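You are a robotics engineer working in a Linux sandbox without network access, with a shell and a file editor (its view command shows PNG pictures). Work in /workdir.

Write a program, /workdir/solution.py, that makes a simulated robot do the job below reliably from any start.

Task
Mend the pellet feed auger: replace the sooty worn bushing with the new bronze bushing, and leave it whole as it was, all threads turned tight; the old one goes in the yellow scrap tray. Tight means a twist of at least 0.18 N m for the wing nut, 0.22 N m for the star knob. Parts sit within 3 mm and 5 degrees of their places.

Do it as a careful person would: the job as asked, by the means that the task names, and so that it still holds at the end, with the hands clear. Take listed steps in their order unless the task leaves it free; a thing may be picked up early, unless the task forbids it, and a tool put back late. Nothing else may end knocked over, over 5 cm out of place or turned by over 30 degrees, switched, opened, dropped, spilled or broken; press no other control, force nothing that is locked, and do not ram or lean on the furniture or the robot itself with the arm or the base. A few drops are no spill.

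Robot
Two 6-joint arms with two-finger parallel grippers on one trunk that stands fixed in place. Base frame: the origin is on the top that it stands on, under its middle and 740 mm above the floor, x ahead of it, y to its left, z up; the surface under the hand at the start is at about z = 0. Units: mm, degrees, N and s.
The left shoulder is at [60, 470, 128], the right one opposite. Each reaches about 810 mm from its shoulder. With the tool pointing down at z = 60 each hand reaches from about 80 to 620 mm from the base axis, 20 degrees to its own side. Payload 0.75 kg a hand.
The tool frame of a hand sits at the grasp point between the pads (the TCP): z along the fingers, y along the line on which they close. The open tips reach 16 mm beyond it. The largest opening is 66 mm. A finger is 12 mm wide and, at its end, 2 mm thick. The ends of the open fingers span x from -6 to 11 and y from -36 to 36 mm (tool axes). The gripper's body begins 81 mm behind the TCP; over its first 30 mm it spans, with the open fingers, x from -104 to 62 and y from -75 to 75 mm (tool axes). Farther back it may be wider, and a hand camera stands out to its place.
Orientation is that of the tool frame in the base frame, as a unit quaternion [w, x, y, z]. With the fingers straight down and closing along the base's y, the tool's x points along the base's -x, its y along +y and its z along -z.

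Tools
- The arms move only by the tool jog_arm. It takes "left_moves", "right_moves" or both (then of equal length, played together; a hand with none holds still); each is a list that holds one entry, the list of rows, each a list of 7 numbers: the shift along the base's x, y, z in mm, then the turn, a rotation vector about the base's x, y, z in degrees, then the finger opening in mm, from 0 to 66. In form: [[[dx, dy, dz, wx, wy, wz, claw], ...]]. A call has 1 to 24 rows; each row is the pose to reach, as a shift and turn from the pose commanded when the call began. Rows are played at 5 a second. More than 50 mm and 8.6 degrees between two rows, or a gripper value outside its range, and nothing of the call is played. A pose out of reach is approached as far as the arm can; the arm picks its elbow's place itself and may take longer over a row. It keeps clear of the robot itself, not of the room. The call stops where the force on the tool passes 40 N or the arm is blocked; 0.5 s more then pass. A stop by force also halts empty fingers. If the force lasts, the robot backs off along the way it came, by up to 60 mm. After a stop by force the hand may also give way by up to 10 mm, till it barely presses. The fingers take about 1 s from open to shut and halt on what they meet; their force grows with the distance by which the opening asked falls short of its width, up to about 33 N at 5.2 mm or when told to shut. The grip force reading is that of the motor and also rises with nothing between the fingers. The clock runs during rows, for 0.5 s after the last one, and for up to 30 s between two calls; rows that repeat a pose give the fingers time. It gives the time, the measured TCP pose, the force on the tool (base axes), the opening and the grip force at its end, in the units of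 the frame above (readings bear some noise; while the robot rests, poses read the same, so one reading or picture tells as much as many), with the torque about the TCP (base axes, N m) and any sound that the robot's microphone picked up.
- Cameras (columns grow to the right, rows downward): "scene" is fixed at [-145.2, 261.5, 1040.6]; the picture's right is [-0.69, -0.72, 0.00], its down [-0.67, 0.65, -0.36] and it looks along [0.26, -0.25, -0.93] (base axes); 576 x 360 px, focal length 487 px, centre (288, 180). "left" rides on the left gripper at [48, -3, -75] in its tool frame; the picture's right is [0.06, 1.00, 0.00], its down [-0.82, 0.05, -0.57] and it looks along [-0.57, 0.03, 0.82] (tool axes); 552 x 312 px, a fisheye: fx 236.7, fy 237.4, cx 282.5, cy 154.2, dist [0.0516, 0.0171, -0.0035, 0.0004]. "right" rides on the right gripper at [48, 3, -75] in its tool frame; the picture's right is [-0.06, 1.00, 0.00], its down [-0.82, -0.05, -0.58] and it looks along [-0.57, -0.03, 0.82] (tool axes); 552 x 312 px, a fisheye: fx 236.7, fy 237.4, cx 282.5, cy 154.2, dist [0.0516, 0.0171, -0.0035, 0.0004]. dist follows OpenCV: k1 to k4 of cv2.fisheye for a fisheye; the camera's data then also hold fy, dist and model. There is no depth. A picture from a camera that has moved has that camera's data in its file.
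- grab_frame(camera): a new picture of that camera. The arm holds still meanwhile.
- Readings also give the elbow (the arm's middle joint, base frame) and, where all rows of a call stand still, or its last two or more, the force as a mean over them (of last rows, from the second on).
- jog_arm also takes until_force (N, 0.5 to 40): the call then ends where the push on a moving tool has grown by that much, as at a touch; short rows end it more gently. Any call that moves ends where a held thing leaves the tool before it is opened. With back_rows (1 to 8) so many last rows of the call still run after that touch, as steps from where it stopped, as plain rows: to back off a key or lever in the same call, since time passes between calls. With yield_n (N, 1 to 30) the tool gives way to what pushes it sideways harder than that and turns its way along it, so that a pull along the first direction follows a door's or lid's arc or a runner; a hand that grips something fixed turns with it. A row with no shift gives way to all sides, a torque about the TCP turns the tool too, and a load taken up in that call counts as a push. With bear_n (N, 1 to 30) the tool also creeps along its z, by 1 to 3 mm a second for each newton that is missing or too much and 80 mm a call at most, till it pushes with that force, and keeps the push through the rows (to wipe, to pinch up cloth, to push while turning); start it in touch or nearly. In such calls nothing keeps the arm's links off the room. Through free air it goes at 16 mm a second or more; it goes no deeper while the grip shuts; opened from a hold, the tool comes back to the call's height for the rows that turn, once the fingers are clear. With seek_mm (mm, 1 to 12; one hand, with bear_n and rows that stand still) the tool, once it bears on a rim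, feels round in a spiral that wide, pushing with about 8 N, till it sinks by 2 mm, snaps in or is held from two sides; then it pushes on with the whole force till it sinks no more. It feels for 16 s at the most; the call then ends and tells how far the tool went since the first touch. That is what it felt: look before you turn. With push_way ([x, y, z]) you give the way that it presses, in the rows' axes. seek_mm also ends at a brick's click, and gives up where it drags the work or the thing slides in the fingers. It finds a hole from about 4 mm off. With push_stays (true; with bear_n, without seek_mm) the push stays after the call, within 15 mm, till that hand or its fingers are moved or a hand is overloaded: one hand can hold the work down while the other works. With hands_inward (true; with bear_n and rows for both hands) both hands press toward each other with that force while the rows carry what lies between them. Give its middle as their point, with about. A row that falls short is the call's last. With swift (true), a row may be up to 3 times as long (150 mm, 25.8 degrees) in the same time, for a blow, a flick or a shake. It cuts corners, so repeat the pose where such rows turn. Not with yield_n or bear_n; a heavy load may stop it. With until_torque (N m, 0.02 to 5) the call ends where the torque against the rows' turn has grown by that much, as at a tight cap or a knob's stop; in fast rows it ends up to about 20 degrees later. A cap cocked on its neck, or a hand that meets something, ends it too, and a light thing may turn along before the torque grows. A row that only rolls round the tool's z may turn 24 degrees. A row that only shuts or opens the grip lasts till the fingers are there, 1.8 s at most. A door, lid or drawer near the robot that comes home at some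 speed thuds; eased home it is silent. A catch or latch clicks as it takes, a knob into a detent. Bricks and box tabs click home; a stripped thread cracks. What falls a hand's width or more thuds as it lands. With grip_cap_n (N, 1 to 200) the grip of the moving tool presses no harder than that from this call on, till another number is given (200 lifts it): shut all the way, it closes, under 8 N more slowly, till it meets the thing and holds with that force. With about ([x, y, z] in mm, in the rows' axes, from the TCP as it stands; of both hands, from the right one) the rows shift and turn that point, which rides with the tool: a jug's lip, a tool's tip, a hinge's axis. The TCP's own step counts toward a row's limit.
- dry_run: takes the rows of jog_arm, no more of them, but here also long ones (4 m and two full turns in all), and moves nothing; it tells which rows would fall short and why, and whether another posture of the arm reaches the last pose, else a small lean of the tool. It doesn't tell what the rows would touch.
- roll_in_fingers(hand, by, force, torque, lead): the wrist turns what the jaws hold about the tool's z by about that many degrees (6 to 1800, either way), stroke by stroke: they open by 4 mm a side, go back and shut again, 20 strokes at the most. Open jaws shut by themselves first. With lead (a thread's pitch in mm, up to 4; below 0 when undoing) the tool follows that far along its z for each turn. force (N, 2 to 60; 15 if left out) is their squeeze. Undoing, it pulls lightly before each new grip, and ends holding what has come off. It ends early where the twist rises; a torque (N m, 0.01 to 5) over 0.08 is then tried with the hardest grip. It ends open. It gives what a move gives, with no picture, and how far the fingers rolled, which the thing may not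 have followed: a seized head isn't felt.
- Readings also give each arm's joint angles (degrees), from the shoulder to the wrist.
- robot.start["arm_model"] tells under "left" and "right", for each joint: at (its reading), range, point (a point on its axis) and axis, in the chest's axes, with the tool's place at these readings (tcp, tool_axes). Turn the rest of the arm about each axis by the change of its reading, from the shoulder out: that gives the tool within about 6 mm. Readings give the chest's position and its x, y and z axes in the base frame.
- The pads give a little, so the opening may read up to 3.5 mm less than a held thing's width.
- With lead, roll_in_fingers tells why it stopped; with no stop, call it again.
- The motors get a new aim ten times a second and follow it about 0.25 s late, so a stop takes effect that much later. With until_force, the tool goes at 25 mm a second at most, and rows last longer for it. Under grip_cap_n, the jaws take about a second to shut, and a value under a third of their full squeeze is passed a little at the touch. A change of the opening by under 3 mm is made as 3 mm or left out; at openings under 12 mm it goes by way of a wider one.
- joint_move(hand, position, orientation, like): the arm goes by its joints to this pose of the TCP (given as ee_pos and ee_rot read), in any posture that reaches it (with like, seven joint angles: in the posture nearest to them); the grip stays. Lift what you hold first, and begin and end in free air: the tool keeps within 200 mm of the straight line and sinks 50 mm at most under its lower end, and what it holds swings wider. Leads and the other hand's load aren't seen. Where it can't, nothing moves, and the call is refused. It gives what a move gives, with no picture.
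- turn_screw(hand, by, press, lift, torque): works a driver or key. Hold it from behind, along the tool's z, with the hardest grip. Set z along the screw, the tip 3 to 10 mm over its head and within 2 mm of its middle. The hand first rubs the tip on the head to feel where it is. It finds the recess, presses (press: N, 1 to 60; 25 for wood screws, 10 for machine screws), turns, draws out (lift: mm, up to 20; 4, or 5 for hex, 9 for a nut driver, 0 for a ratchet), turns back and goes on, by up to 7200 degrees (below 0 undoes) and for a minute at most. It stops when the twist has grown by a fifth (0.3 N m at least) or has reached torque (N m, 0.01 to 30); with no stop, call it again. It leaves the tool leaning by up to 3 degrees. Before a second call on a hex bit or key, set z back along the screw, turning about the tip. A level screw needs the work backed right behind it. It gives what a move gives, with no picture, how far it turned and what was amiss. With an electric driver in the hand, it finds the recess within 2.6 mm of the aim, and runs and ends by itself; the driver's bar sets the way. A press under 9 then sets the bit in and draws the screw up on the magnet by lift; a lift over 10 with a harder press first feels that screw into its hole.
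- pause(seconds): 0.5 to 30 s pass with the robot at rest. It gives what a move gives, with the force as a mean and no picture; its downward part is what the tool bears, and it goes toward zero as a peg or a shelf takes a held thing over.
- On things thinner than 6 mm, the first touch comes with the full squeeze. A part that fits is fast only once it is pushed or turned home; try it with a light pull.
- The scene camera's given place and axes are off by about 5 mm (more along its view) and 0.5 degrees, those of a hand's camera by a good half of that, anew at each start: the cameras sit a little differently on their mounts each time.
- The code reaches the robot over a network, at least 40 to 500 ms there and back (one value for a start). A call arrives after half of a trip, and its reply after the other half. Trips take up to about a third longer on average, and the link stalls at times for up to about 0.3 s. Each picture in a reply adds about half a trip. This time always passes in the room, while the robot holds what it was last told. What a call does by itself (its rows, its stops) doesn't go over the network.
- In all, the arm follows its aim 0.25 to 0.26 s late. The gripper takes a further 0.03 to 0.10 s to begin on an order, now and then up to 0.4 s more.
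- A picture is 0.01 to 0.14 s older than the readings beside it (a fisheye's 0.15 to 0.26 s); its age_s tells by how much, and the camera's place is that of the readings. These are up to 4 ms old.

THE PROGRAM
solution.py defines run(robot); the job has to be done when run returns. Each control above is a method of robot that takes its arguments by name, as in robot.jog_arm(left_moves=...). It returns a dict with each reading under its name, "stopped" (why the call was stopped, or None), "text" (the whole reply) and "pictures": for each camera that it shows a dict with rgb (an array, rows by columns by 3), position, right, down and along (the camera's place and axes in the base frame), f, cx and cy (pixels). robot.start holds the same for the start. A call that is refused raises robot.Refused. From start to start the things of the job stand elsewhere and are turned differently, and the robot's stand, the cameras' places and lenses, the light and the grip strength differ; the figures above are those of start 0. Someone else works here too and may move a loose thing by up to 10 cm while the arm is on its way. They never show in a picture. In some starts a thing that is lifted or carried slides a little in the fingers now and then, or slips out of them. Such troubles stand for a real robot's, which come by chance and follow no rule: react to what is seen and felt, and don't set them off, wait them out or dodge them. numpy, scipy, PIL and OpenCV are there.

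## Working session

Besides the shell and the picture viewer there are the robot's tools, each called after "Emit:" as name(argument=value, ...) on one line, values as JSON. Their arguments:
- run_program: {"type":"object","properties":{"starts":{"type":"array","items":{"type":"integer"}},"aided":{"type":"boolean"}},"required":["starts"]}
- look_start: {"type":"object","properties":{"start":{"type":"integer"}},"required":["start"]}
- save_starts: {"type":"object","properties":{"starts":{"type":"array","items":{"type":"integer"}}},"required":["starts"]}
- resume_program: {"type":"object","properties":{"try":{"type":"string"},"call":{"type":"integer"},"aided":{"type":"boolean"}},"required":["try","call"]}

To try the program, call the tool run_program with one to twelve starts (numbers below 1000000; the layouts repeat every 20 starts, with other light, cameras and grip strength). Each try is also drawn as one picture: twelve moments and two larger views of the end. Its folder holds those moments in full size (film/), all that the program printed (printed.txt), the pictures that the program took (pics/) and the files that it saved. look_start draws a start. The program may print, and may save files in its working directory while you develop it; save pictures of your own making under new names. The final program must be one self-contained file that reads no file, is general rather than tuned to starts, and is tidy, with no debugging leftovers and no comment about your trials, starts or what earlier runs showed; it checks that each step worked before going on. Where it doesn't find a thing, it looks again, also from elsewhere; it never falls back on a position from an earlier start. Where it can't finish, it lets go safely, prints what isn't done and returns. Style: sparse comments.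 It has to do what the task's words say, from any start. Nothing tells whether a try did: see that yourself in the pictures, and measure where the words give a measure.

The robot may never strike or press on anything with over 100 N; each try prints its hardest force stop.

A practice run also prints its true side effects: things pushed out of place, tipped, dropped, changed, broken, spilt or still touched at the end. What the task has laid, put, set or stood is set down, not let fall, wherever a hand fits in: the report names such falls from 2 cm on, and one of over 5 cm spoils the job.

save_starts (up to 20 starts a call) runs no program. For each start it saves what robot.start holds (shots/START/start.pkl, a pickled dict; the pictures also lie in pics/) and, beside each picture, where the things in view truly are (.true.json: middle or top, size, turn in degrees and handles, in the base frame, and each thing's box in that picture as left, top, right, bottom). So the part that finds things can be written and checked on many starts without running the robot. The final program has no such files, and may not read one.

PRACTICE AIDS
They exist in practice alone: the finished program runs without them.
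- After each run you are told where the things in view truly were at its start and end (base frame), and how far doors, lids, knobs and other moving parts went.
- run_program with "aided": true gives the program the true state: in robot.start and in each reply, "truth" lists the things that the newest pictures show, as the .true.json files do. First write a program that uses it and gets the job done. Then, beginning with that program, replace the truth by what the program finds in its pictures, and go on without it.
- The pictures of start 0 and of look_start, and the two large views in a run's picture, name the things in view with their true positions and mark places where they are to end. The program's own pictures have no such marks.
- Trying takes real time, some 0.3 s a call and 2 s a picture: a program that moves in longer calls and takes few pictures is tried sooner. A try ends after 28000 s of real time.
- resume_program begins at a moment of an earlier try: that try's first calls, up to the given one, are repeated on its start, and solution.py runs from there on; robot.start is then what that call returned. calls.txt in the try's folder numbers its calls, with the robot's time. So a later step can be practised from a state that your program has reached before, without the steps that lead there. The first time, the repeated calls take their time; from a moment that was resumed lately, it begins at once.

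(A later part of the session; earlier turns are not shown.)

```bash
cd /workdir; cat src/50_plan.py src/60_find.py
```

```text
Places = collections.namedtuple("Places", "costs poses rise")
HAND_BOXES = [((-104, -75, -135), (62, 75, -81)), ((20, -25, -100), (66, 25, -62)), ((-55, -55, -245), (55, 55, -135))]
HAND_CORNERS = np.array([(x, y, high[2]) for low, high in HAND_BOXES for x in (low[0], high[0]) for y in (low[1], high[1])])
KNUCKLES = [(-10, -30, -40), (-10, 30, -40)]
STROKE_OPEN = 45.0
CHANCE = np.random.default_rng(0)
SWEEP = np.array([1, 1, 1, 0.5, 0.5, 0.2])  # how much each joint moves the hand


def outside(P, low, high):
    return np.maximum(np.subtract(low, P), P - high).max(1)


def clearance(tool, opening, points, kind=None, grasp=None):
    """How far the hand, and what it holds, stays from the points and the hand's body from the table."""
    near = points[np.abs(points - tool[:3, 3] + 110 * tool[:3, 2]).max(1) < 200]
    room = carry(tool, HAND_CORNERS)[:, 2].min() - 8
    if len(near):
        P = carry(inv(tool), near)
        x, y, back = P[:, 0], np.abs(P[:, 1]) - opening / 2, 16 - P[:, 2]
        fingers = np.max([-2 - 0.365 * back - x, x - 7.7 - 0.2 * back, -y, y - 2.1 - 0.43 * back, -back, back - 97], 0)
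        room = min(room, fingers.min(), *(outside(P, *box).min() - 5 for box in HAND_BOXES))
        if kind is not None:
            room = min(room, outside(carry(inv(grasp), P), kind.low, kind.high).min())
    return room


def forearm_clearance(arm, q, points):
    tall = points[points[:, 2] > 110]
    elbow, wrist = arm.chain.links(q)[2][[2, 4]]
    t = np.clip((tall - wrist) @ (elbow - wrist) / norm(elbow - wrist) ** 2, 0, 1)
    return np.linalg.norm(tall - wrist - t[:, None] * (elbow - wrist), axis=1).min(initial=500) - 45


def hop(lean, share):
    """How far the open hand rises on its way back, so that it passes over the part, also with the lower finger."""
    return 18 + 0.3 * abs(lean) * np.sin(np.pi * share)


def lean_of(tool):
    return 180 - tilt_of(tool)


class Planner:
    """Rates poses and ways of one arm among obstacle points."""

    def __init__(self, arm, points):
        self.arm, self.points, self.known = arm, points, {}

    def strains(self, tools, opening, rise, strokes):
        """What it costs the arm to work at each of these poses and rise from it, or inf; strokes turn half a round from there."""
        arm = self.arm
        # A hold that is already taken gets some leeway.
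        spare, dip = (0.45, 5) if arm.load else (0.0, 1)
        q = arm.postures(tools)
        strain = np.maximum(arm.strain(q), arm.strain(arm.postures(raised(tools, rise))))
        from_base = np.maximum(np.abs(carry_all(tools, KNUCKLES) - arm.shoulder * (1, 1, 0)) - Z * 80, 0)
        strain = np.maximum(strain, (185 - np.linalg.norm(from_base, axis=2).min(1)) / 32)
        tips = carry_all(tools, fingertips(opening))
        fine = (strain <= 1 + spare) & (tips[..., 2].min(1) > -dip) & (carry_all(tools, HAND_CORNERS)[..., 2].min(1) > 8.5)
        costs = strain + 2 * np.maximum(strain - 0.7, 0) + 8 * np.maximum(strain - 0.9, 0) + np.abs(q[:, 5]) / 600
        if strokes:
            lean = np.degrees(np.arccos(np.clip(-tools[:, 2, 2], -1, 1)))
            fine &= (np.abs(q[:, 5] + 180 * arm.chain.sense) < arm.LIMITS[5, 1]) & (lean < 27 + 20 * spare)
            costs += (np.maximum(lean - 12, 0) / 7) ** 2
        return np.where(fine, costs, np.inf)

    def crowding(self, tool, opening, rise, strokes):
        """What the things around such a pose add to its cost."""
        if any(norm(d[:3]) < 45 and norm(d[3:]) < 25 for d in (gap(raised(tool, rise), T) for T in self.arm.shunned)):
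            return np.inf
        poses = [(tool, opening - 18), *((raised(tool, dz), opening) for dz in np.linspace(0, rise, 4))]
        if strokes:
            poses += [(rolled(tool, roll), STROKE_OPEN) for roll in (0, 180)]
            for t in np.linspace(0, 1, 13):
                poses += [(rolled(tool, 180 * t), opening - 20), (raised(rolled(tool, 180 * t), hop(lean_of(tool), t)), STROKE_OPEN)]
        room = min(12, forearm_clearance(self.arm, self.arm.postures(tool[None])[0], self.points))
        for T, gape in poses:
            room = min(room, clearance(T, gape, self.points))
            if room < (-1.5 if self.arm.load else 0.5):
                return np.inf
        return 1.5 * (1 - room / 12) + max(0, 3 - room)

    def cheapest(self, tools, extras, work, bound=np.inf, count=1, most=400):
        """So many of the poses, as (cost, index), that cost least and less than bound; work is (opening, rise, strokes)."""
        least, found = extras + self.strains(tools, *work), []
        for i in np.argsort(least)[:most]:
            if least[i] >= bound:
                break
            key = (np.round(tools[i, :3] * (100, 100, 100, 1)).astype(int).tobytes(), work)
                self.known[key] = self.crowding(tools[i], *work)
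            if least[i] + self.known[key] < bound:
                found = sorted([*found, (least[i] + self.known[key], i)])[:count]
                bound = found[-1][0] if len(found) == count else bound
        return found

    def placing(self, kind, grasp, opening, places, bound=np.inf):
        """The cheapest of the places for a part held so, as (cost, pose); the pose is None if there is none."""
        costs, poses, rise = places
        if len(poses) and tilt_of(poses[0]) % 179 > 1:
            # A tilted part is spun about its axis till the fingers close level.
            poses = np.vstack([rolled(poses, turn - yaw_of(inv(grasp))) for turn in (0, 180)])
            costs = np.tile(costs, 2)
        strokes = kind.pitch > 0 and bool((poses[:, 2, 3] > 100).any())
        for cost, i in self.cheapest(poses @ inv(grasp), costs, (opening, rise, strokes), bound) if len(poses) else ():
            return cost, poses[i]
        return np.inf, None

    def hold(self, kind, source, rise, places, strokes=False, step=15):
        """The cheapest hold on a part at source with which it also gets to one of the places, or None."""
        if not len(places.poses):
            return None
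        best, opening = (np.inf, None), kind.grip(source)[2]
        slant = abs(tilt_of(source) - tilt_of(places.poses[0])) / 2
        leans = range(-52, 53, 4) if slant > 10 else range(-42, 43, 6)
        ways = itertools.product(leans, *(((0, 15, -15, 30, -30), (0, 6, -6)) if kind is PLATE else ((0,), (0,))))
        ways = [(abs(abs(lean) - slant) / 9 + 0.4 * (lean < 0) + abs(along) / 10 + abs(cant) / 3, lean, along, cant) for lean, along, cant in ways]
        for base, *way in sorted(ways):
            if base >= best[0]:
                break
            holds = kind.holds(source, step if strokes or kind.period == 15 else kind.period, *way)
            for first, i in self.cheapest(source @ holds, base, (opening, rise, strokes), best[0], 4):
                second, _ = self.placing(kind, inv(holds[i]), opening, places, best[0] - first)
                best = min(best, (first + second, holds[i]), key=lambda option: option[0])
        if best[1] is None and step > 5 and (strokes or kind is BUSHING):
            return self.hold(kind, source, rise, places, strokes, 5)
        return best[1]

    def place_for_load(self, places):
        arm = self.arm
        return self.placing(arm.load.kind, arm.grasp, min(66.0, round(arm.opening) + 20), places)[1]

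    def room_at(self, q, opening):
        arm = self.arm
        tool, kind = arm.tool_at(q), arm.load and arm.load.kind
        lowest = carry(tool @ arm.grasp, kind.points)[:, 2].min() if kind else tool[2, 3] - 16
        return min(lowest, clearance(tool, opening, self.points, kind, arm.grasp), forearm_clearance(arm, q, self.points))

    def ascent(self, q, opening):
        """Joint poses, with their heights, that lead up from q, sidestepping where the arm or the room asks for it."""
        arm, way = self.arm, []
        while True:
            tool = arm.tool_at(q)
            way.append((tool[2, 3], q))
            inward = (arm.shoulder - tool[:3, 3] + 200 * tool[:3, 2]) * (1, 1, 0)
            best = -np.inf, None
            for step, turn in [(0, 0), *((step, turn) for step in (18, 36) for turn in (0, 60, -60, 120, -120, 180))]:
                if tool[2, 3] > 340 or best[0] > 20 - step / 6:
                    break
                new = arm.reach(pose(tool[:3, :3], tool[:3, 3] + rot(Z * turn) @ inward / norm(inward) * step + Z * 40),
                                spare=max(0, arm.strain(q) - 1) + 0.2)
                if new is not None:
                    new[5] = q[5] + wrap(new[5] - q[5])
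                    best = max(best, (min(21, self.room_at(new, opening)) - step / 6, new), key=lambda option: option[0])
            q = best[1]
            if q is None:
                return way

    def rooms(self, way, opening, ends):
        """The room at small steps along a way of joint poses, save where it is just leaving or nearing a cramped end."""
        for a, b in zip(way, way[1:]):
            for q in np.linspace(a, b, 2 + int((np.abs(b - a) * SWEEP).max() / 1.2)):
                room, p = self.room_at(q, opening), self.arm.tool_at(q)[:3, 3]
                yield room if all(room < least + norm(p - end) / 10 - 2 for end, least in ends) else np.inf

    def detour(self, goal, opening, ends, margin):
        """Legs that lead to the goal by two poses picked from a scatter around the way's ends, or None."""
        def free(*way):
            return all(room >= margin for room in self.rooms(way, opening, ends))

        def handy(q):
            tool = self.arm.tool_at(q)
            return lean_of(tool) < 50 and (np.abs(tool[:3, 3]) < (500, 560, 400)).all() and self.room_at(q, opening) > margin + 12

        start, scatter = self.arm.q, CHANCE.normal(size=(400, 6)) * (22, 10, 22, 15, 20, 25)
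        firsts, lasts = ([q for q in np.clip([Arm.HOME, *(end + scatter)], *Arm.LIMITS.T) if handy(q) and free(end, q)] for end in (start, goal))
        ways = sorted(([start, a, b, goal] for a in firsts for b in lasts), key=lambda way: np.linalg.norm(np.diff(way, axis=0) * SWEEP, axis=1).sum())
        return next(([[q] for q in way[1:]] for way in ways[:100] + ways[100::1 + len(ways) // 300] if free(*way[1:3])), None)

    def route(self, goal, opening):
        """Legs, each a list of joint poses, that lead to the goal over everything in between; none if there is no way."""
        start, wanted = self.arm.q, 20
        ends = [(self.arm.tool_at(q)[:3, 3], self.room_at(q, opening)) for q in (start, goal)]
        best = min(self.rooms([start, goal], opening, ends)), [[goal]]
        ascents = [] if best[0] >= wanted else [self.ascent(q, opening) for q in (start, goal)]
        for height, via in [*((height, []) for height in range(130, 371, 40)), (250, [Arm.HOME]), (370, [Arm.HOME])]:
            if best[0] >= wanted:
                break
            up, down = ([q for i, (z, q) in enumerate(way) if not i or z < height + 20] for way in ascents)
            room = min(self.rooms(up + via + down[::-1], opening, ends))
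            if room > best[0] + 1:
                best = room, [leg for leg in (up[1:], via, down[-1:], down[-2::-1]) if leg]
        for margin in (11, 5, 1):
            legs = best[1] if best[0] >= margin else self.detour(goal, opening, ends, margin)
            if legs:
                return legs
        return []


def tint(view, name):
    """How much each pixel has the colour of that name, from 0 to 1, whatever the light's cast."""
    light = np.log(view.rgb.astype(np.float32) + 12)
    ratios = light[..., :2] - light[..., 1:]
    u, v = np.moveaxis(ratios - np.median(ratios[(view.lab[..., 0] > 45) & ~view.masked], 0), -1, 0)
    strength = {"red": (u - np.maximum(v, 0) - 0.15) / 0.3, "yellow": (v - 1.5 * u - 0.1) / 0.2,
                "bronze": np.minimum(u + v - 0.2, 2 * v - u) / 0.3}[name]
    return cv2.GaussianBlur(np.clip(strength, 0, 1), (0, 0), 0.8)


def morph(mask, operation, radius):
    disc = cv2.getStructuringElement(cv2.MORPH_ELLIPSE, (2 * radius + 1,) * 2)
    return cv2.morphologyEx(mask.astype(np.uint8), operation, disc) > 0


def regions(mask, least):
    count, labels, stats, _ = cv2.connectedComponentsWithStats(mask.astype(np.uint8), connectivity=4)
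    return [labels == i for i in range(1, count) if stats[i, cv2.CC_STAT_AREA] >= least]


def busy(view, limit):
    """Pixels that are on an edge or dark, as no bare table is."""
    lab = cv2.GaussianBlur(view.lab, (0, 0), 0.9)
    slope = np.hypot(*(np.linalg.norm(cv2.Sobel(lab, cv2.CV_32F, i, 1 - i) / 8, axis=2) for i in (0, 1)))
    return (slope > limit) | (lab[..., 0] < 30)


def tabletop(view):
    """Pixels of the wide plain stretches."""
    marks = sum(regions(busy(view, 1.6), 30), view.masked | (np.linalg.norm(view.lab[..., 1:], axis=2) > 30))
    wide = regions(morph(~marks, cv2.MORPH_ERODE, 3 if view.k is None else 9), 2000 if view.k is None else 800)
    return morph(sum(wide, np.zeros_like(marks)), cv2.MORPH_DILATE, 3 if view.k is None else 9)


class Table:
    """A map of the table: where it is bare, and what stands on it besides the job's things."""

    CELL, LOW, HIGH = 4.0, np.array([-40.0, -600.0]), np.array([640.0, 600.0])
    TALLEST = 270.0

    def __init__(self):
        self.grid = np.stack(np.meshgrid(*(np.arange(a, b, self.CELL) for a, b in zip(self.LOW, self.HIGH)), [0.0], indexing="ij"), -1)[:, :, 0]
        self.bare = self.within = np.zeros(self.grid.shape[:2], bool)
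        self.obstacles = self.cells(24) + Z * self.TALLEST

    def index(self, P):
        i = np.clip(np.round((np.asarray(P)[..., :2] - self.LOW) / self.CELL).astype(int), 0, np.subtract(self.bare.shape, 1))
        return i[..., 0], i[..., 1]

    def cells(self, step):
        return self.grid[::int(step / self.CELL), ::int(step / self.CELL)].reshape(-1, 3)

    def heap(self, blocked):
        """Points on the top and sides of what covers these cells: it leans back where it faces the robot, else it is sheer."""
        soft = cv2.GaussianBlur(blocked.astype(np.float32), (0, 0), 6)
        rim, (ahead, aside) = blocked & ~morph(blocked, cv2.MORPH_ERODE, 3), np.gradient(soft)
        foot = blocked & ~morph(blocked, cv2.MORPH_ERODE, 1) & (ahead > 1.2 * np.abs(aside))
        height = np.minimum(15 + 2.7 * self.CELL * cv2.distanceTransform((~foot).astype(np.uint8), cv2.DIST_L2, 5), self.TALLEST)
        layers = [(blocked, height), *((rim & (height > z), 0 * height + z) for z in np.arange(15, self.TALLEST, 30))]
        return np.vstack([(self.grid + Z * z[..., None])[::3, ::3][where[::3, ::3]] for where, z in layers])

    def assume_full(self, middle):
        """Until the table is charted, takes it for a pit with the work at its bottom."""
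        cells = self.cells(16)
        height = 2 * np.linalg.norm(cells - middle, axis=1) - 160
        self.obstacles = (cells + Z * np.minimum(height, self.TALLEST)[:, None])[height > 20]

    def covered(self, points, margin):
        """The cells under these points, with a margin."""
        mask = np.zeros(self.bare.shape, bool)
        mask[self.index(points)] = True
        return morph(morph(mask, cv2.MORPH_CLOSE, 3), cv2.MORPH_DILATE, round(margin / self.CELL))

    def chart(self, views, middle, known):
        """Maps the table from the views; known are points of the things that count apart."""
        distance, none = np.linalg.norm(self.grid - middle, axis=2), np.zeros_like(self.bare)
        plain = (morph(self.top(view, tabletop(view), 0)[0] > 0.5, cv2.MORPH_ERODE, 1) for view in views)
        bare = sum((r for mask in plain for r in regions(mask, 30) if distance[r].min() < 380), none)
        bare = morph(sum((r for r in regions(morph(bare, cv2.MORPH_OPEN, 2), 2000) if distance[r].min() < 250), none), cv2.MORPH_DILATE, 1)
        rest = ~morph(bare, cv2.MORPH_DILATE, 1) & ~self.covered(np.vstack([known, FIXTURES]), 24)
        blocked = morph(sum(regions(morph(rest, cv2.MORPH_OPEN, 9), 300), none), cv2.MORPH_CLOSE, 20)
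        self.bare = morph(bare, cv2.MORPH_DILATE, 1) & ~blocked
        hull = cv2.convexHull(cv2.findNonZero(self.bare.astype(np.uint8)))
        self.within = morph(cv2.fillConvexPoly(none.astype(np.uint8), hull, 1), cv2.MORPH_ERODE, 7)
        self.obstacles = np.vstack([FIXTURES, self.heap(cv2.dilate(blocked.astype(np.uint8), np.ones((1, 7))) > 0)])

    def top(self, view, image, z):
        """The image as it lies on the level z, and where the view shows that level."""
        uv = view.pixels(self.grid + Z * z)
        seen = view.clear(uv)
        return view.sample(uv, image.astype(np.float32)) * seen, seen

    def stamp(self, cue, seen, half, count, yaws=range(0, 180, 6)):
        """The best places, as (score, pose), of a rectangle that holds the cue while its surround does not."""
        def mean(part):
            return np.divide(*(cv2.filter2D(a.astype(np.float32), -1, part / part.sum()) + b for a, b in ((cue, 0), (seen, 0.15))))

        n = int(norm(half) / self.CELL) + 6
        cells = np.stack(np.mgrid[-n:n + 1, -n:n + 1], -1) * self.CELL
        outs = [(np.abs(cells @ rot(Z * yaw)[:2, :2]) - half).max(-1) for yaw in yaws]
        scores = [mean(out < 0) - 1.5 * mean((out > 5) & (out < 22)) for out in outs]
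        best, turn, found = np.max(scores, 0), np.argmax(scores, 0), []
        for _ in range(count):
            i = np.unravel_index(best.argmax(), best.shape)
            found.append((best[i], upright(self.grid[i], yaws[turn[i]])))
            best[np.linalg.norm(self.grid - self.grid[i], axis=2) < max(40, 0.7 * max(half))] = -1
        return [place for place in found if place[0] > 0.12]

    def spot(self, view, colour, z, half, shape):
        """Places of a big coloured thing whose edges the view bears out, as (score, pose), the best first."""
        found = []
        for score, guess in self.stamp(*self.top(view, tint(view, colour), z), half, 3):
            T, share = fit_part(view, shape, guess, np.diag(np.square([8, 8, 3, 0.7, 0.7, 6])), (7, 5, 4, 3, 3, 2, 2, 2), step=4)
            found.append((score * share, upright(T[:3, 3] * (1, 1, 0), yaw_of(T))))
        return sorted(found, key=lambda place: -place[0])

    def blobs(self, views, points, colour, half):
        """Small things on the table, as (score, pose), apart from the things that the points stand for."""
        relief, cue, weight = np.zeros(self.bare.shape, np.float32), 0, 0
        np.maximum.at(relief, self.index(points), points[:, 2])
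        relief = cv2.dilate(cv2.morphologyEx(relief, cv2.MORPH_CLOSE, np.ones((5, 5), np.uint8)), np.ones((3, 3), np.uint8))
        for view in views:
            marks = morph(busy(view, 3.5), cv2.MORPH_CLOSE, 2)
            top, seen = self.top(view, np.maximum(tint(view, colour), 0.4 * marks) if colour else marks, 10)
            eye, seen = view.pose[:3, 3], seen & self.within
            for z in (3, *range(10, int(min(self.TALLEST, eye[2])), 10)):
                seen &= relief[self.index(self.grid + (eye - self.grid) * max(z - 10, 0) / (eye[2] - 10))] < z
            cue, weight = cue + top * seen, weight + seen
        return self.stamp(cue / np.maximum(weight, 1), weight > 0, half, 20, range(0, 180, 6) if half[0] > 2 * half[1] else (0,))

    def bareness(self, p):
        return cv2.blur(self.bare.astype(np.float32), (11, 11))[self.index(p)]

    def room(self, taken):
        """A function that gives how far a place is from all that is not bare table."""
        used = np.zeros(self.bare.shape, np.uint8)
        used[self.index(taken)] = 1
        free = self.bare & (cv2.morphologyEx(used, cv2.MORPH_CLOSE, np.ones((5, 5), np.uint8)) == 0)
        distance = cv2.distanceTransform(np.pad(free, 1).astype(np.uint8), cv2.DIST_L2, 5)[1:-1, 1:-1] * self.CELL
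        return lambda p: distance[self.index(p)]
```

```bash
cd /workdir; cat src/65_bench.py
```

```text
class Bench:
    """What is known of the things on the table, and the moving about and looking that keeps it true."""

    HOVER = 35.0
    ON_TABLE = 2, 2, 1.5, 0.01, 0.01, 6  # how far a fit may move a loose part

    def __init__(self, robot):
        self.robot, self.cal, self.table = robot, Calibration(), Table()
        self.arms = [Arm(robot, name, self.cal) for name in ("left", "right")]
        shaft = (SHAFT_TOP, 3.0), (SHAFT_THREAD, 2.4)
        self.old = Part("worn bushing", BUSHING, (0, 0, 82), shaft)
        self.new = Part("new bushing", BUSHING, (0, 0, 82), (*shaft, (SHOULDER, 0.5), (94, 0.5)), "bronze", pinned=False)
        self.plate = Part("retainer plate", PLATE, (0, 0, 106), (*shaft, (SHOULDER, 0.8), (STUD_TOP, 0.9), (STUD_THREAD, 1.0)), "red")
        self.nuts = [Part(f"{which} wing nut", NUT, (STUD * i, 0, STUD_THREAD), [(STUD_TOP, 0.7)])
                     for which, i in (("first", 1), ("second", -1))]
        self.gear = Part("drive gear", GEAR, (0, 0, SHOULDER), [(SHAFT_TOP, 0.9), (SHAFT_THREAD, 0.4)])
        self.knob = Part("star knob", KNOB, (0, 0, SHAFT_THREAD), [(SHAFT_TOP, 0.7)])
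        self.parts = [self.old, self.new, self.plate, *self.nuts, self.gear, self.knob]
        self.tray, self.scene_shift = None, np.zeros(3)

    @property
    def arm(self):
        """The arm that works on the auger."""
        return self.arms[0]

    def where(self, part):
        return self.cal.auger() @ part.pose if part.pinned else part.pose

    def holder(self, part):
        return next((arm for arm in self.arms if arm.load is part), None)

    def lying(self, without=None):
        """The parts that are in no hand and whose place is known."""
        return [p for p in self.parts if p is not without and p.pose is not None]

    def things(self, without=None):
        """Points on the auger, the tray and the parts."""
        points = [carry(self.cal.auger(), HOUSING_POINTS), *(carry(self.where(p), p.kind.points) for p in self.lying(without))]
        return np.vstack(points + ([] if self.tray is None else [carry(self.tray, TRAY_POINTS)]))

    def planner(self, arm, without=None):
        return Planner(arm, np.vstack([self.things(without), self.table.obstacles]))

    def hiders(self, arm, without=None):
        """What may hide edges, as (solids, pose)."""
        solids = [(p.kind.bulk, self.where(p)) for p in self.lying(without)]
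        return solids + ([(arm.load.kind.bulk, arm.tool @ arm.grasp)] if arm.load else [])

    def check_load(self, arm):
        if arm.has_lost():
            part, arm.load = arm.load, None
            part.lose(arm.tool @ arm.grasp, slipped=True)
            raise Trouble(f"the {part.name} slipped out of the fingers")

    def go(self, arm, goal, claw=66.0):
        """Takes the hand through free air to a true pose, or to joint angles; a hand that holds something stays shut."""
        claw = None if arm.load else claw
        q = goal if np.ndim(goal) == 1 else arm.reach(goal, spare=0.4)
        for _ in range(0 if q is None else 2):
            if arm.adrift:
                arm.resync()
            for leg in self.planner(arm).route(q, max(arm.opening, claw or 0)):
                reply = arm.travel(leg, claw)
                self.check_load(arm)
                if reply["stopped"]:
                    break
            if np.abs(arm.q - q).max() < 2.5:
                return
            arm.adrift = True
        arm.shunned.append(goal if q is None else arm.tool_at(q))
        raise Trouble("the arm finds no way to a pose")

    def home(self, arm):
        if np.abs(arm.q - Arm.HOME).max() > 3:
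            self.go(arm, Arm.HOME)

    def use(self, arm):
        """Clears the other arm away, and calibrates this one before its first work."""
        self.home(self.arms[arm is self.arm])
        if not arm.calibrated and not self.calibrate(arm):
            raise Trouble(f"the {arm.name} hand cannot make out the auger")

    def glance(self, arm, target, distance, floor, turn=0.0, slant=15.0):
        """Takes the hand, no lower than floor, to where its camera looks down on the target; tells whether it can."""
        hands, costs = [], []
        for lean in (20, 5, 35, -10, -25, -40):
            for aside in (0, 25, -25, 55, -55, 90, -90):
                hand = hand_pose((0, 0, 0), heading(target - arm.shoulder) + arm.side * (turn + aside), lean)
                hand[:3, 3] = target - carry(hand, arm.lens[:3, 3] + rot(-Y * 18) @ Z * distance)
                hands.append(raised(hand, max(0, floor - hand[2, 3])))
                costs.append(abs(lean - slant) / 25 + abs(aside) / 60)
        found = self.planner(arm).cheapest(np.array(hands), costs, (66.0, 0, False))
        if found:
            self.go(arm, hands[found[0][1]])
        return bool(found)

    def see_auger(self, arm, wide=False):
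        view, to_auger = arm.look(), inv(self.cal.auger())
        plated = self.plate.pinned and self.plate.pose[2, 3] < self.plate.seat[2, 3] + 3
        shape = HOUSING + [SEATED_PLATE] * int(plated)
        others = [(solids, to_auger @ T) for solids, T in self.hiders(arm, self.plate if plated else None)]
        if wide and arm.opening > 60:
            arm.fit_fingers(view)
        view.fits = arm.fit_auger(view, shape, others, wide)
        if wide and plated and not view.fits:
            for _, T in self.table.spot(view, *AUGER_MARK)[:1]:
                T = rolled(T, 180 * (T[:3, 0] @ self.cal.auger()[:3, 0] < 0))
                view.fits = arm.fit_auger(view, shape, others, wide, inv(T) @ view.pose)
        return view

    def calibrate(self, arm):
        """Looks at the auger from several sides; tells whether it is there."""
        good = 0
        for n, turn in enumerate((60, 0, -60, 120, 20, -100, 80)):
            if self.glance(arm, self.cal.auger()[:3, 3] + Z * 100, *((215, 225) if good else (250, 255)), turn):
                good += self.see_auger(arm, wide=True).fits
            if good >= 4 or (n >= 2 and not good):
                break
        arm.calibrated = good >= 2
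        return arm.calibrated

    def scene(self):
        for arm in self.arms:
            self.home(arm)
        view = View(self.robot.grab_frame(camera="scene")["pictures"]["scene"])
        view.pose = pose(p=self.scene_shift) @ view.read
        return view

    def overview(self, arm):
        """Pictures of the table from high above."""
        self.home(self.arms[arm is self.arm])
        return [self.see_auger(arm) if arm.calibrated else arm.look()
                for x, y in ((230, -140), (180, 60), (330, 60), (180, 300), (330, 420))
                if self.glance(arm, np.array([x, y * arm.side, 0.0]), 420, 305)]

    def sweeps(self, near, views=None):
        """Ever wider looks for something, each a list of views."""
        if views:
            yield views
        arm = next((arm for arm in self.arms if arm.load), self.arm)
        if near is not None:
            self.use(arm)
            for turn in (0, 80):
                yield [arm.look()] if self.glance(arm, near * (1, 1, 0), 330, 200, turn) else []
        yield [self.scene(), *self.overview(arm)]
        self.use(self.arms[arm is self.arm])
        yield self.overview(self.arms[arm is self.arm])

    def find_auger(self, views):
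        """Tries the likeliest places of the auger until a hand's camera bears one out."""
        found = [(score, T, view) for view in views for score, T in self.table.spot(view, *AUGER_MARK)]
        for _, T, view in sorted(found, key=lambda place: -place[0])[:2]:
            self.cal.suppose(T)
            self.table.assume_full(T[:3, 3])
            self.arms.sort(key=lambda arm: norm(arm.shoulder - T[:3, 3]))
            self.home(self.arms[1])
            if self.calibrate(self.arm):
                self.scene_shift += (self.cal.auger()[:3, 3] - T[:3, 3]) * (view.k is None)
                return True
        self.table = Table()
        return False

    def find_tray(self, views=None):
        for views in self.sweeps(None if views else self.tray[:3, 3], views):
            found = [(score + 0.1 * (view.k is not None), T) for view in views
                     for score, T in self.table.spot(view, *TRAY_MARK) if score > 0.25]
            if found:
                self.tray = max(found, key=lambda place: place[0])[1]
                return
        raise Trouble("the yellow tray is not to be found")

    def see_tray(self, arm):
        """Corrects the tray's place from just above it, or seeks it if it has gone."""
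        view = arm.look()
        T, share = fit_part(view, TRAY, slide_into_place([view], TRAY, self.tray, square(16, 1))[0], np.diag(np.square([6, 6, 2, 0.3, 0.3, 4])),
                            (9, 7, 5, 4, 3, 2, 2), self.hiders(arm), step=3)
        if share < 0.55:
            self.find_tray()
            raise Trouble("the tray is not where it was")
        self.tray = upright(T[:3, 3] * (1, 1, 0), yaw_of(T))

    def survey(self):
        scene = self.scene()
        if not (self.arm.calibrated or self.find_auger([scene]) or any(self.find_auger(self.overview(arm)) for arm in list(self.arms))):
            raise Trouble("the auger is not to be found")
        scene.pose = pose(p=self.scene_shift) @ scene.read
        views = [scene, *self.overview(self.arm)]
        self.find_tray(views)
        self.table.chart(views, self.cal.auger()[:3, 3], self.things())
        self.search(self.new, views)
        self.table.chart(views, self.cal.auger()[:3, 3], self.things())

    def match(self, view, shape, guesses, spread, camera=None, others=()):
        """Fits the edges from each guess; gives the best pose and its share of edges met."""
        fits = [fit_part(view, shape, guess, np.diag(np.square(spread)), (7, 5, 4, 3, 2, 2), others, camera) for guess in guesses]
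        return max(fits, key=lambda fit: fit[1])

    def see_part(self, arm, part, guesses=None):
        """Corrects the part's pose from a close look; tells whether it is there."""
        view, shape = self.see_auger(arm) if part.pinned else arm.look(), part.kind.shape(part.tilt())
        turns = {NUT: range(-75, 91, 15), KNOB: range(-24, 25, 12), GEAR: (-5, 0, 5)}.get(part.kind, (0,))
        guesses = [rolled(T, turn) for T in guesses or [self.where(part)] for turn in (turns if part.tilt() < 30 else (0,))]
        if not part.pinned:
            guesses += [slide_into_place([view], shape, T, square(13, 1))[0] for T in guesses]
        T, share = self.match(view, shape, guesses, [0.7, 0.7, 2, 0.3, 0.3, 6] if part.pinned else self.ON_TABLE,
                              others=[(HOUSING, self.cal.auger()), *self.hiders(arm, part)])
        if share < 0.55:
            return False
        local = inv(self.cal.auger()) @ T
        part.pose = upright((*part.seat[:2, 3], local[2, 3]), yaw_of(local)) if part.pinned else T
        return True

    def see_load(self, arm, view=None):
        """Finds how the part sits in the fingers, also where it has slid or swung in them."""
        view, part = view or arm.look(), arm.load
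        self.check_load(arm)
        shape, spread = part.kind.shape(part.tilt()), [1.5, 0.3, 1.5, 0.7, 0.8, 5 if part.kind is NUT else 2]
        guesses, pads = [rolled(arm.grasp, turn) for turn in ((0, -12, 12, -24, 24) if shape is NUT.edges else (0,))], pose(p=Z * PADS)
        T, share = self.match(view, shape, guesses, spread, arm.mount())
        for tips in ((0,), (-8, 8, -16, 16)):
            if share < 0.7:
                shifted = [pads @ pose(rot(Y * tip), (x, 0, z)) @ inv(pads) @ guess
                           for guess in guesses for x in (-4, 0, 4) for z in (0, 4) for tip in tips]
                other = self.match(view, shape, shifted, spread, arm.mount())
                T, share = other if other[1] > share + 0.08 else (T, share)
        if share > 0.55:
            arm.grasp = T
        return view

    def blobs(self, part, views, obstacles):
        """Where, within the hands' working area, the views show something that may be the part; the likeliest first."""
        def likelihood(score, p):
            near = self.cal.auger()[:3, 3] if part.last_seen is None else part.last_seen
            return score * (0.3 + self.table.bareness(p)) / (1 + (norm((p - near)[:2]) / 200) ** 2)

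        points, high = np.vstack([self.things(part), obstacles]), part.kind.high
        found = self.table.blobs(views, points, part.colour, high[:2] if part.kind is PLATE else high[[0, 0]])
        found.sort(key=lambda blob: -likelihood(blob[0], blob[1][:3, 3]))
        return [T for _, T in found if 10 < T[0, 3] < 520 and abs(T[1, 3]) < 550 and self.vacant(part)(T[:3, 3])]

    def vacant(self, part, level=0.0):
        """A function that tells whether the other things leave a place on this level to the part."""
        points = np.vstack([self.things(part), FIXTURES])
        tree = KDTree(points[np.abs(points[:, 2] - level - 25) < 20, :2])
        return lambda p: tree.query(p[..., :2])[0] > 6.5

    def likenesses(self, part, views, T, rests, shifts):
        """Poses near T at which the part, lying in one of these ways, meets the most contrast in the views; the best first."""
        kind, vacant = part.kind, self.vacant(part, T[2, 3])
        shifts, found = shifts[vacant(T[:2, 3] + shifts)], []
        for tilt, spin in rests if len(shifts) else ():
            for yaw in range(0, 360, 15) if tilt % 180 else range(0, kind.period, 5 if kind is GEAR else 15):
                found.append(slide_into_place(views, kind.shape(tilt), rolled(T, yaw) @ kind.laid(tilt, spin), shifts))
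        return [guess for guess, _ in sorted(found, key=lambda place: -place[1])]

    def sightings(self, arm, part, view, T):
        """For each tilt at which the part may rest, the pose near T that meets the view best, with its share."""
        found, others = {}, [(HOUSING, self.cal.auger()), *self.hiders(arm, part)]
        for tilt, rests in itertools.groupby(part.kind.rests, key=lambda rest: rest[0]):
            guesses = self.likenesses(part, [view], T, rests, square(39, 1.3))
            if guesses:
                found[tilt] = self.match(view, part.kind.shape(tilt), guesses[:4], self.ON_TABLE, others=others)
        return found

    def inspect(self, part, blob):
        """Looks closely at something on the table, from above and aslant; tells whether both looks show the part."""
        def look(T, *way):
            if any(self.glance(arm, T[:3, 3] + Z * 10, distance, 80, *way) for distance in (150, 210)):
                return self.sightings(arm, part, arm.look(), T)

        for arm in sorted(self.arms, key=lambda arm: norm(blob[:3, 3] - arm.shoulder) > 560):
            if arm.load or norm(blob[:3, 3] - arm.shoulder) > 760:
                continue
            self.use(arm)
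            first, middle = look(blob), part.kind.middle
            if first is None:
                continue
            T, share = max(first.values(), key=lambda fit: fit[1], default=(None, 0))
            second = share > 0.6 and look(upright(middle(T) * (1, 1, 0), yaw_of(T)), 70, -10) or {}
            both = [((first[tilt][1] + share) / 2, T) for tilt, (T, share) in second.items()
                    if tilt in first and norm(middle(T) - middle(first[tilt][0])) < 10]
            share, T = max(both, key=lambda fit: fit[0], default=(0, None))
            part.pose = T if share > 0.66 else None
            return share > 0.66
        return False

    def on_pin(self, part):
        """Looks whether a part that has slipped has come to rest on its pin."""
        seat = self.cal.auger() @ part.seat
        if not self.glance(self.arm, seat[:3, 3] + Z * 20, 160, SHAFT_TOP + 55, 45):
            return False
        part.pinned, part.pose = True, part.seat
        heights = (part.kind.travel,) if part.kind.pitch else (0, *(gate - seat[2, 3] for gate, _ in part.gates[1:]))
        if not self.see_part(self.arm, part, [raised(seat, height) for height in heights]):
            part.pinned, part.pose = False, None
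        elif part.kind.pitch and part.height() > part.kind.travel - 3.5:
            part.put_on(part.kind.travel, yaw_of(part.pose))
        return part.pinned

    def on_auger(self, part):
        """Poses, with their shares, at which a part that has slipped may lie or lean on top of the auger."""
        arm, kind = self.arm, part.kind
        rests = kind.rests + [(tilt, spin) for tilt in (33, 55) for spin in range(0, kind.period, 45)]
        for x in sorted((-50, 0, 50), key=lambda x: abs(x - part.seat[0, 3])):
            tile = self.cal.auger() @ upright((x, 0, STUD_THREAD if self.plate.pinned else 94))
            views = [self.see_auger(arm) for turn in (-50, 30, 110) if self.glance(arm, tile[:3, 3], 170, SHAFT_TOP + 55, turn)]
            others, fits = [(HOUSING, self.cal.auger()), *self.hiders(arm, part)], []
            for T in self.likenesses(part, views, tile, rests, square(30, 1.5))[:8 * (len(views) > 1)]:
                shape = kind.shape(tilt_of(T))
                for view in views * 2:
                    T, _ = fit_part(view, shape, T, np.diag([1.0] * 3 + [25.0] * 3), (3, 2, 2), others)
                shares = [fit_part(view, shape, T, np.diag([0.1] * 3 + [1.0] * 3), (2, 2), others)[1] for view in views]
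                fits.append((T, np.mean(shares)))
            yield max(fits, key=lambda fit: fit[1], default=(None, 0))

    def on_table(self, part, views):
        tried = []
        for views in filter(None, self.sweeps(part.last_seen, views)):
            # Close to an obstacle the part may have been charted as a piece of it.
            for obstacles, count in ((self.table.obstacles, 3), (FIXTURES, 2 * (len(views) > 1))):
                fresh = [T for T in self.blobs(part, views, obstacles) if sum(norm(T[:3, 3] - p) < 25 for p in tried) < 1 + (count > 2)]
                for blob in fresh[:count]:
                    tried.append(blob[:3, 3])
                    if self.inspect(part, blob):
                        return True
        return False

    def search(self, part, views=None):
        """Finds a part whose place is not known."""
        if part.pose is not None or self.holder(part):
            return
        likeliest = None, 0.33
        if part.aloft:
            self.use(self.arm)
            if self.on_pin(part):
                return
            for fit in self.on_auger(part):
                likeliest = max(likeliest, fit, key=lambda fit: fit[1])
                if likeliest[1] > 0.62:
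                    break
        if likeliest[1] > 0.62 or not self.on_table(part, views):
            part.pose = likeliest[0]
        if part.pose is None:
            raise Trouble(f"the {part.name} is not to be found")
```

```bash
cd /workdir; sed -n 1,290p src/70_job.py
```

```text
class Pin:
    """Where a pin may be, beside its supposed place, judged by where a part has passed or caught on it."""

    GRID = np.mgrid[-6:6.1:0.3, -6:6.1:0.3].transpose(1, 2, 0)

    def __init__(self):
        self.chance = (1 + (self.GRID ** 2).sum(2) / 6) ** -2.5

    def note(self, offset, play, passed):
        within = 1 / (1 + (np.linalg.norm(self.GRID - offset, axis=2) / (play + (0.8 if passed else 0.4))) ** 6)
        self.chance *= 0.03 + within if passed else 1 - 0.9 * within

    def likeliest(self):
        return self.GRID.reshape(-1, 2)[cv2.GaussianBlur(self.chance, (0, 0), 2).argmax()]


class Job(Bench):
    """The steps of the repair. Each goes on from however the things then are, so it can be tried again."""

    TIGHT = 0.55  # read at the wrist, whose own friction is in it

    def steps(self):
        stack = [self.plate, *self.nuts, self.gear, self.knob]
        return [("find the auger, the tray and the new bushing", self.survey, ()),
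                *((f"take off the {part.name}", self.take_off, (part,)) for part in stack[::-1]),
                ("put the worn bushing in the tray", self.scrap, ()),
                *((f"fit the {part.name}", self.fit, (part,)) for part in (self.new, *stack)),
                ("clear the hands", self.withdraw, ())]

    def spots(self, part, tilt=0.0, near=None):
        """Free places on the table for the part, tilted so far."""
        room, cells = self.table.room(self.things(part)), self.table.cells(20)
        near = self.cal.auger()[:3, 3] + (30, 190 * self.arm.side, 0) if near is None else near
        half, end = (20, 50) if part.kind is PLATE else (part.kind.high[0], 0)
        tall = self.table.obstacles[self.table.obstacles[:, 2] > 160] * (1, 1, 0)
        cells = cells[room(cells) > half + 25]
        # Far from tall things and from the arms' feet, a part stays within reach even if it gets shifted.
        costs = [norm(p - near) / 120 + (130 - np.linalg.norm(tall - p, axis=1).min(initial=130)) / 30
                 + max(0, 250 - min(norm((p - arm.shoulder)[:2]) for arm in self.arms)) / 30 for p in cells]
        poses = np.reshape([upright(p, yaw) for p in cells for yaw in range(0, 360, 30)], (-1, 4, 4))
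        free = room(carry_all(poses, np.outer((-end, 0, end), X))).min(1) - half
        costs = np.repeat(costs, 12) + np.maximum(0, 50 - free) / 12
        best = [i for i in np.argsort(costs) if free[i] > 25][:2400]
        return Places(costs[best], poses[best] @ part.kind.laid(tilt), self.HOVER)

    def seats(self, part):
        seat, rise = self.cal.auger() @ part.seat, part.top + 12 - part.seat[2, 3]
        turns = np.arange(0, 360, 180 if part.kind is PLATE else 15)
        return Places(3.0 * (part.kind in (GEAR, PLATE)) * (turns > 0), np.array([rolled(seat, turn) for turn in turns]), max(self.HOVER, rise))

    def in_tray(self):
        poses = np.array([upright((x, y, TRAY_FLOOR), yaw) for x in range(-36, 37, 12) for y in range(-20, 21, 10) for yaw in range(0, 360, 15)])
        return Places(np.linalg.norm(poses[:, :2, 3], axis=1) / 40, self.tray @ poses @ BUSHING.laid(self.old.tilt()), self.HOVER + 10)

    def rise(self, part):
        """How far a part must rise to be clear of its pin or of the things around it."""
        return max(self.HOVER, part.top + 10 - part.pose[2, 3]) if part.pinned else self.HOVER

    def hold(self, arm, part, places):
        return self.planner(arm, part).hold(part.kind, self.where(part), self.rise(part), places)

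    def close_on(self, arm, part):
        """Shuts the fingers on the part; tells whether they have it."""
        arm.grip(0)
        return abs(arm.opening - part.kind.grip(part.pose)[1]) < 5

    def take(self, arm, part, places):
        """Grips the part so that it can go to one of the places; gives its pose in the hand."""
        self.use(arm)
        kind = part.kind
        for _ in range(3):
            source, hold, rise = self.where(part), self.hold(arm, part, places), self.rise(part)
            if hold is None:
                raise Trouble(f"no way to grip the {part.name}")
            self.go(arm, raised(source @ hold, rise), kind.grip(source)[2])
            if rise > self.HOVER + 5:
                arm.move(raised(source @ hold, self.HOVER))
            seen = self.see_part(arm, part)
            if not seen and not part.pinned:
                part.lose(source)
                raise Trouble(f"the {part.name} is not where it was")
            moved = gap(self.where(part), source)
            if kind.period == 15 and part.tilt() < 30:
                hold = rolled(np.eye(4), -moved[5]) @ hold
            elif abs(moved[5]) > 12:
                continue
            break
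        goal = self.where(part) @ hold
        if norm(moved[:2]) > 2.5:
            arm.move(raised(goal, self.HOVER - 8))
        arm.approach(goal)
        if not self.close_on(arm, part):
            if not (seen and part.pinned):
                part.lose(source)
            raise Trouble(f"the fingers missed the {part.name}")
        grasp = inv(arm.tool) @ self.where(part)
        grasp[1, 3] = -grasp[1, 2] * kind.grip(part.pose)[0]
        return grasp

    def pick(self, arm, part, places):
        self.lift(arm, part, self.take(arm, part, places))

    def lift(self, arm, part, grasp):
        rise = self.rise(part)
        arm.take_up(part, grasp)
        arm.move(raised(arm.tool, rise), 8)
        self.check_load(arm)
        self.see_load(arm)

    def hover(self, arm, places):
        """Takes the held part to just above the best of the places, which it gives."""
        place = self.planner(arm).place_for_load(places)
        if place is None:
            raise Trouble(f"no place for the {arm.load.name}")
        self.go(arm, raised(place @ inv(arm.grasp), places.rise))
        return place

    def set_down(self, arm, places):
        part, place = arm.load, self.hover(arm, places)
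        self.see_load(arm)
        goal = place @ inv(arm.grasp)
        arm.move(raised(goal, 7), 8)
        for depth in (2, 4.5, 7, 9.5):
            self.check_load(arm)
            if arm.adrift:
                break
            arm.move(raised(goal, -depth), 3)
            if arm.tool[2, 3] - goal[2, 3] + depth > 1.5:
                break
        self.check_load(arm)
        off = gap(arm.tool @ arm.grasp, place)
        if off[2] > 8:
            self.table.bare &= np.linalg.norm(self.table.grid - place[:3, 3], axis=2) > 40
            raise Trouble(f"something is in the way of the {part.name}")
        arm.load, part.pose = None, nudge(place, off * (1, 1, 0, 0, 0, 1))
        self.let_go(arm)
        if not self.see_part(arm, part):
            part.lose(place)
            raise Trouble(f"the {part.name} does not stand where it was put")

    def let_go(self, arm):
        arm.release()
        arm.move(raised(arm.tool, self.HOVER), 10)

    def relay(self, part, places, arms):
        """An arm and spots to which it can take the part as it lies, so that one of the arms gets it to the places."""
        spots = self.spots(part, part.tilt(), np.array([230.0, 0, 0]))
        middles = carry_all(spots.poses, [Z * part.kind.grip(part.pose)[0]])[:, 0]
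        for second in arms:
            planner, untried, good = self.planner(second, part), np.ones(len(middles), bool), []
            while untried.any() and len(good) < 24:
                distance = np.linalg.norm(middles - middles[untried.argmax()], axis=1)
                untried &= distance > 45
                here = np.flatnonzero(distance < 1)
                if part.kind.period == 15 and part.tilt() % 179 < 1:
                    good += list(here) * (planner.hold(part.kind, spots.poses[here[0]], spots.rise, places) is not None)
                else:
                    good += [i for i in here if planner.hold(part.kind, spots.poses[i], spots.rise, places) is not None]
            good = Places(spots.costs[good], spots.poses[good], spots.rise)
            for first in self.arms:
                if self.hold(first, part, good) is not None:
                    return first, good
        return None, None

    def rough_way(self, part):
        """An arm, an opening and two poses of its hand: one that gets at the part as it lies, one that sets it on a free spot."""
        ground = upright((*part.kind.middle(part.pose)[:2], max(part.kind.floor(part.pose), 0)), yaw_of(part.pose))
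        spots, holds = self.spots(part, 0, np.array([230.0, 0, 0])), list(part.kind.rough_holds(part.pose))
        offsets = (self.table.obstacles - ground[:3, 3]) * (1, 1, 0)
        away = np.exp(-np.linalg.norm(offsets, axis=1) / 40) @ offsets
        # The charted obstacles are drawn too large, so a part at their foot may have some of that margin.
        for margin, arm in itertools.product((0, 15, 30, 45, 60), self.arms):
            planner = Planner(arm, np.vstack([self.things(part), FIXTURES, self.table.obstacles + margin * away / norm(away)]))
            options = [(cost, opening, hands[i]) for opening, hands, costs in holds
                       for cost, i in planner.cheapest(hands, costs, (opening, self.HOVER, False), most=len(hands))]
            for _, opening, hand in sorted(options, key=lambda option: option[0]):
                ends = spots.poses @ inv(ground) @ hand
                for _, k in planner.cheapest(ends, spots.costs, (opening, self.HOVER, False)):
                    return arm, opening, hand, ends[k]
        part.lose(part.pose)
        raise Trouble(f"no hand can get at the {part.name}")

    def rescue(self, part):
        """Takes a part that allows no proper hold where it lies to a free spot, with any grip at all."""
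        source, (arm, opening, hand, end) = part.pose, self.rough_way(part)
        if not arm.calibrated:
            self.use(arm)
            return part.lose(source)
        self.use(arm)
        self.go(arm, raised(hand, self.HOVER), opening)
        part.lose(source)
        arm.approach(hand)
        arm.grip(0)
        part.pose = source
        arm.take_up(part, inv(hand) @ source)
        arm.move(raised(arm.tool, self.HOVER), 8)
        self.check_load(arm)
        self.go(arm, raised(end, self.HOVER))
        arm.move(end, 5)
        arm.load = None
        part.lose(end)
        self.let_go(arm)

    def locate(self, part):
        """Finds the part; one that has fallen on top of the auger is brought down to the table."""
        for _ in range(3):
            self.search(part)
            if part.pose is None or part.pinned or part.kind.floor(part.pose) < 40:
                return
            if part.tilt() < 8 and self.hold(self.arm, part, self.spots(part)) is not None:
                self.pick(self.arm, part, self.spots(part))
                self.put_aside(self.arm)
            else:
                self.rescue(part)
        raise Trouble(f"the {part.name} stays on the auger")

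    def fetch(self, part, wanted, arms):
        """Gets the part into one of these arms' hands so that it can go to one of the places wanted(); rights it on the way."""
        self.locate(part)
        if part.pinned and part.kind.pitch:
            self.unscrew(self.arm, part)
        if self.holder(part):
            self.put_aside(self.holder(part))
        for _ in range(8):
            self.locate(part)
            places = wanted()
            goals, hands = places, arms
            if part.tilt() > tilt_of(places.poses[0]) + 30:
                goals, hands = self.spots(part, 90 * (part.tilt() > 150), part.pose[:3, 3]), self.arms
            arm = next((arm for arm in hands if self.hold(arm, part, goals) is not None), None)
            if arm is None:
                arm, goals = self.relay(part, goals, hands)
            if arm is None and part.pinned:
                raise Trouble(f"no way to grip the {part.name}")
            if arm is None:
                self.rescue(part)
                continue
            self.pick(arm, part, goals)
            if goals is places:
                return arm
            self.set_down(arm, goals)
        raise Trouble(f"the {part.name} cannot be set upright")

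    def put_aside(self, arm):
        """Sets the held part down, upright if the hand can."""
        part = arm.load
        near = None if arm is self.arm else arm.tool[:3, 3] * (1, 1, 0)
        for tilt in (0, part.tilt(), 90):
            spots = self.spots(part, tilt, near)
            if self.planner(arm).place_for_load(spots) is not None:
                break
        self.set_down(arm, spots)

    def on_thread(self, part, hold):
        """The pose, before any roll, of a hand that has this hold on a nut or knob."""
        return raised(self.cal.auger() @ part.seat @ hold, part.height())

    def seize(self, arm, part, places, first):
        """Grips a nut or knob on its pin, rolled as near to first as its shape allows; gives the hold and that roll."""
        self.use(arm)
        kind, opening, height, way = part.kind, part.kind.grip(part.pose)[2], part.height(), np.sign(90 - first)
        hold = self.planner(arm, part).hold(kind, self.cal.auger() @ part.seat, self.HOVER, places, strokes=True)
        if hold is None:
            raise Trouble(f"no way to turn the {part.name}")

        def roll():
            return first + way * (way * (yaw_of(hold) - yaw_of(part.pose) - first) % kind.period)

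        self.go(arm, raised(rolled(self.on_thread(part, hold), roll()), self.HOVER), opening)
        if not self.see_part(arm, part) and not self.see_part(arm, part):
            part.lose(self.where(part))
            raise Trouble(f"the {part.name} is not to be seen")
        part.put_on(part.height() if part.height() > height + 2.5 else height, yaw_of(part.pose))
        goal = raised(rolled(self.on_thread(part, hold), roll()), lean_of(hold) / 10 * abs(np.sin(np.radians(roll()))))
        self.go(arm, raised(goal, self.HOVER - 5), opening)
        arm.approach(goal)
        if not self.close_on(arm, part):
            raise Trouble(f"the fingers missed the {part.name}")
        return hold, roll()

    def regrip(self, arm, part, hold, start, stop):
        """Opens, rolls from start to stop above the part, and shuts again."""
        end, n = self.on_thread(part, hold), max(1, int(np.ceil(abs(stop - start) / 23)))
        over = [raised(rolled(end, start + (stop - start) * t), hop(lean_of(end), t)) for t in np.arange(n + 1) / n]
        goal = rolled(end, stop)
        arm.follow([arm.tool, arm.tool, *over, raised(goal, 8), goal], [arm.claw] + [STROKE_OPEN] * (n + 4), learn=0.4)
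        arm.arrive(goal, 1.5, 1.2)
        if not self.close_on(arm, part):
            raise Trouble(f"the fingers lost the {part.name}")
```

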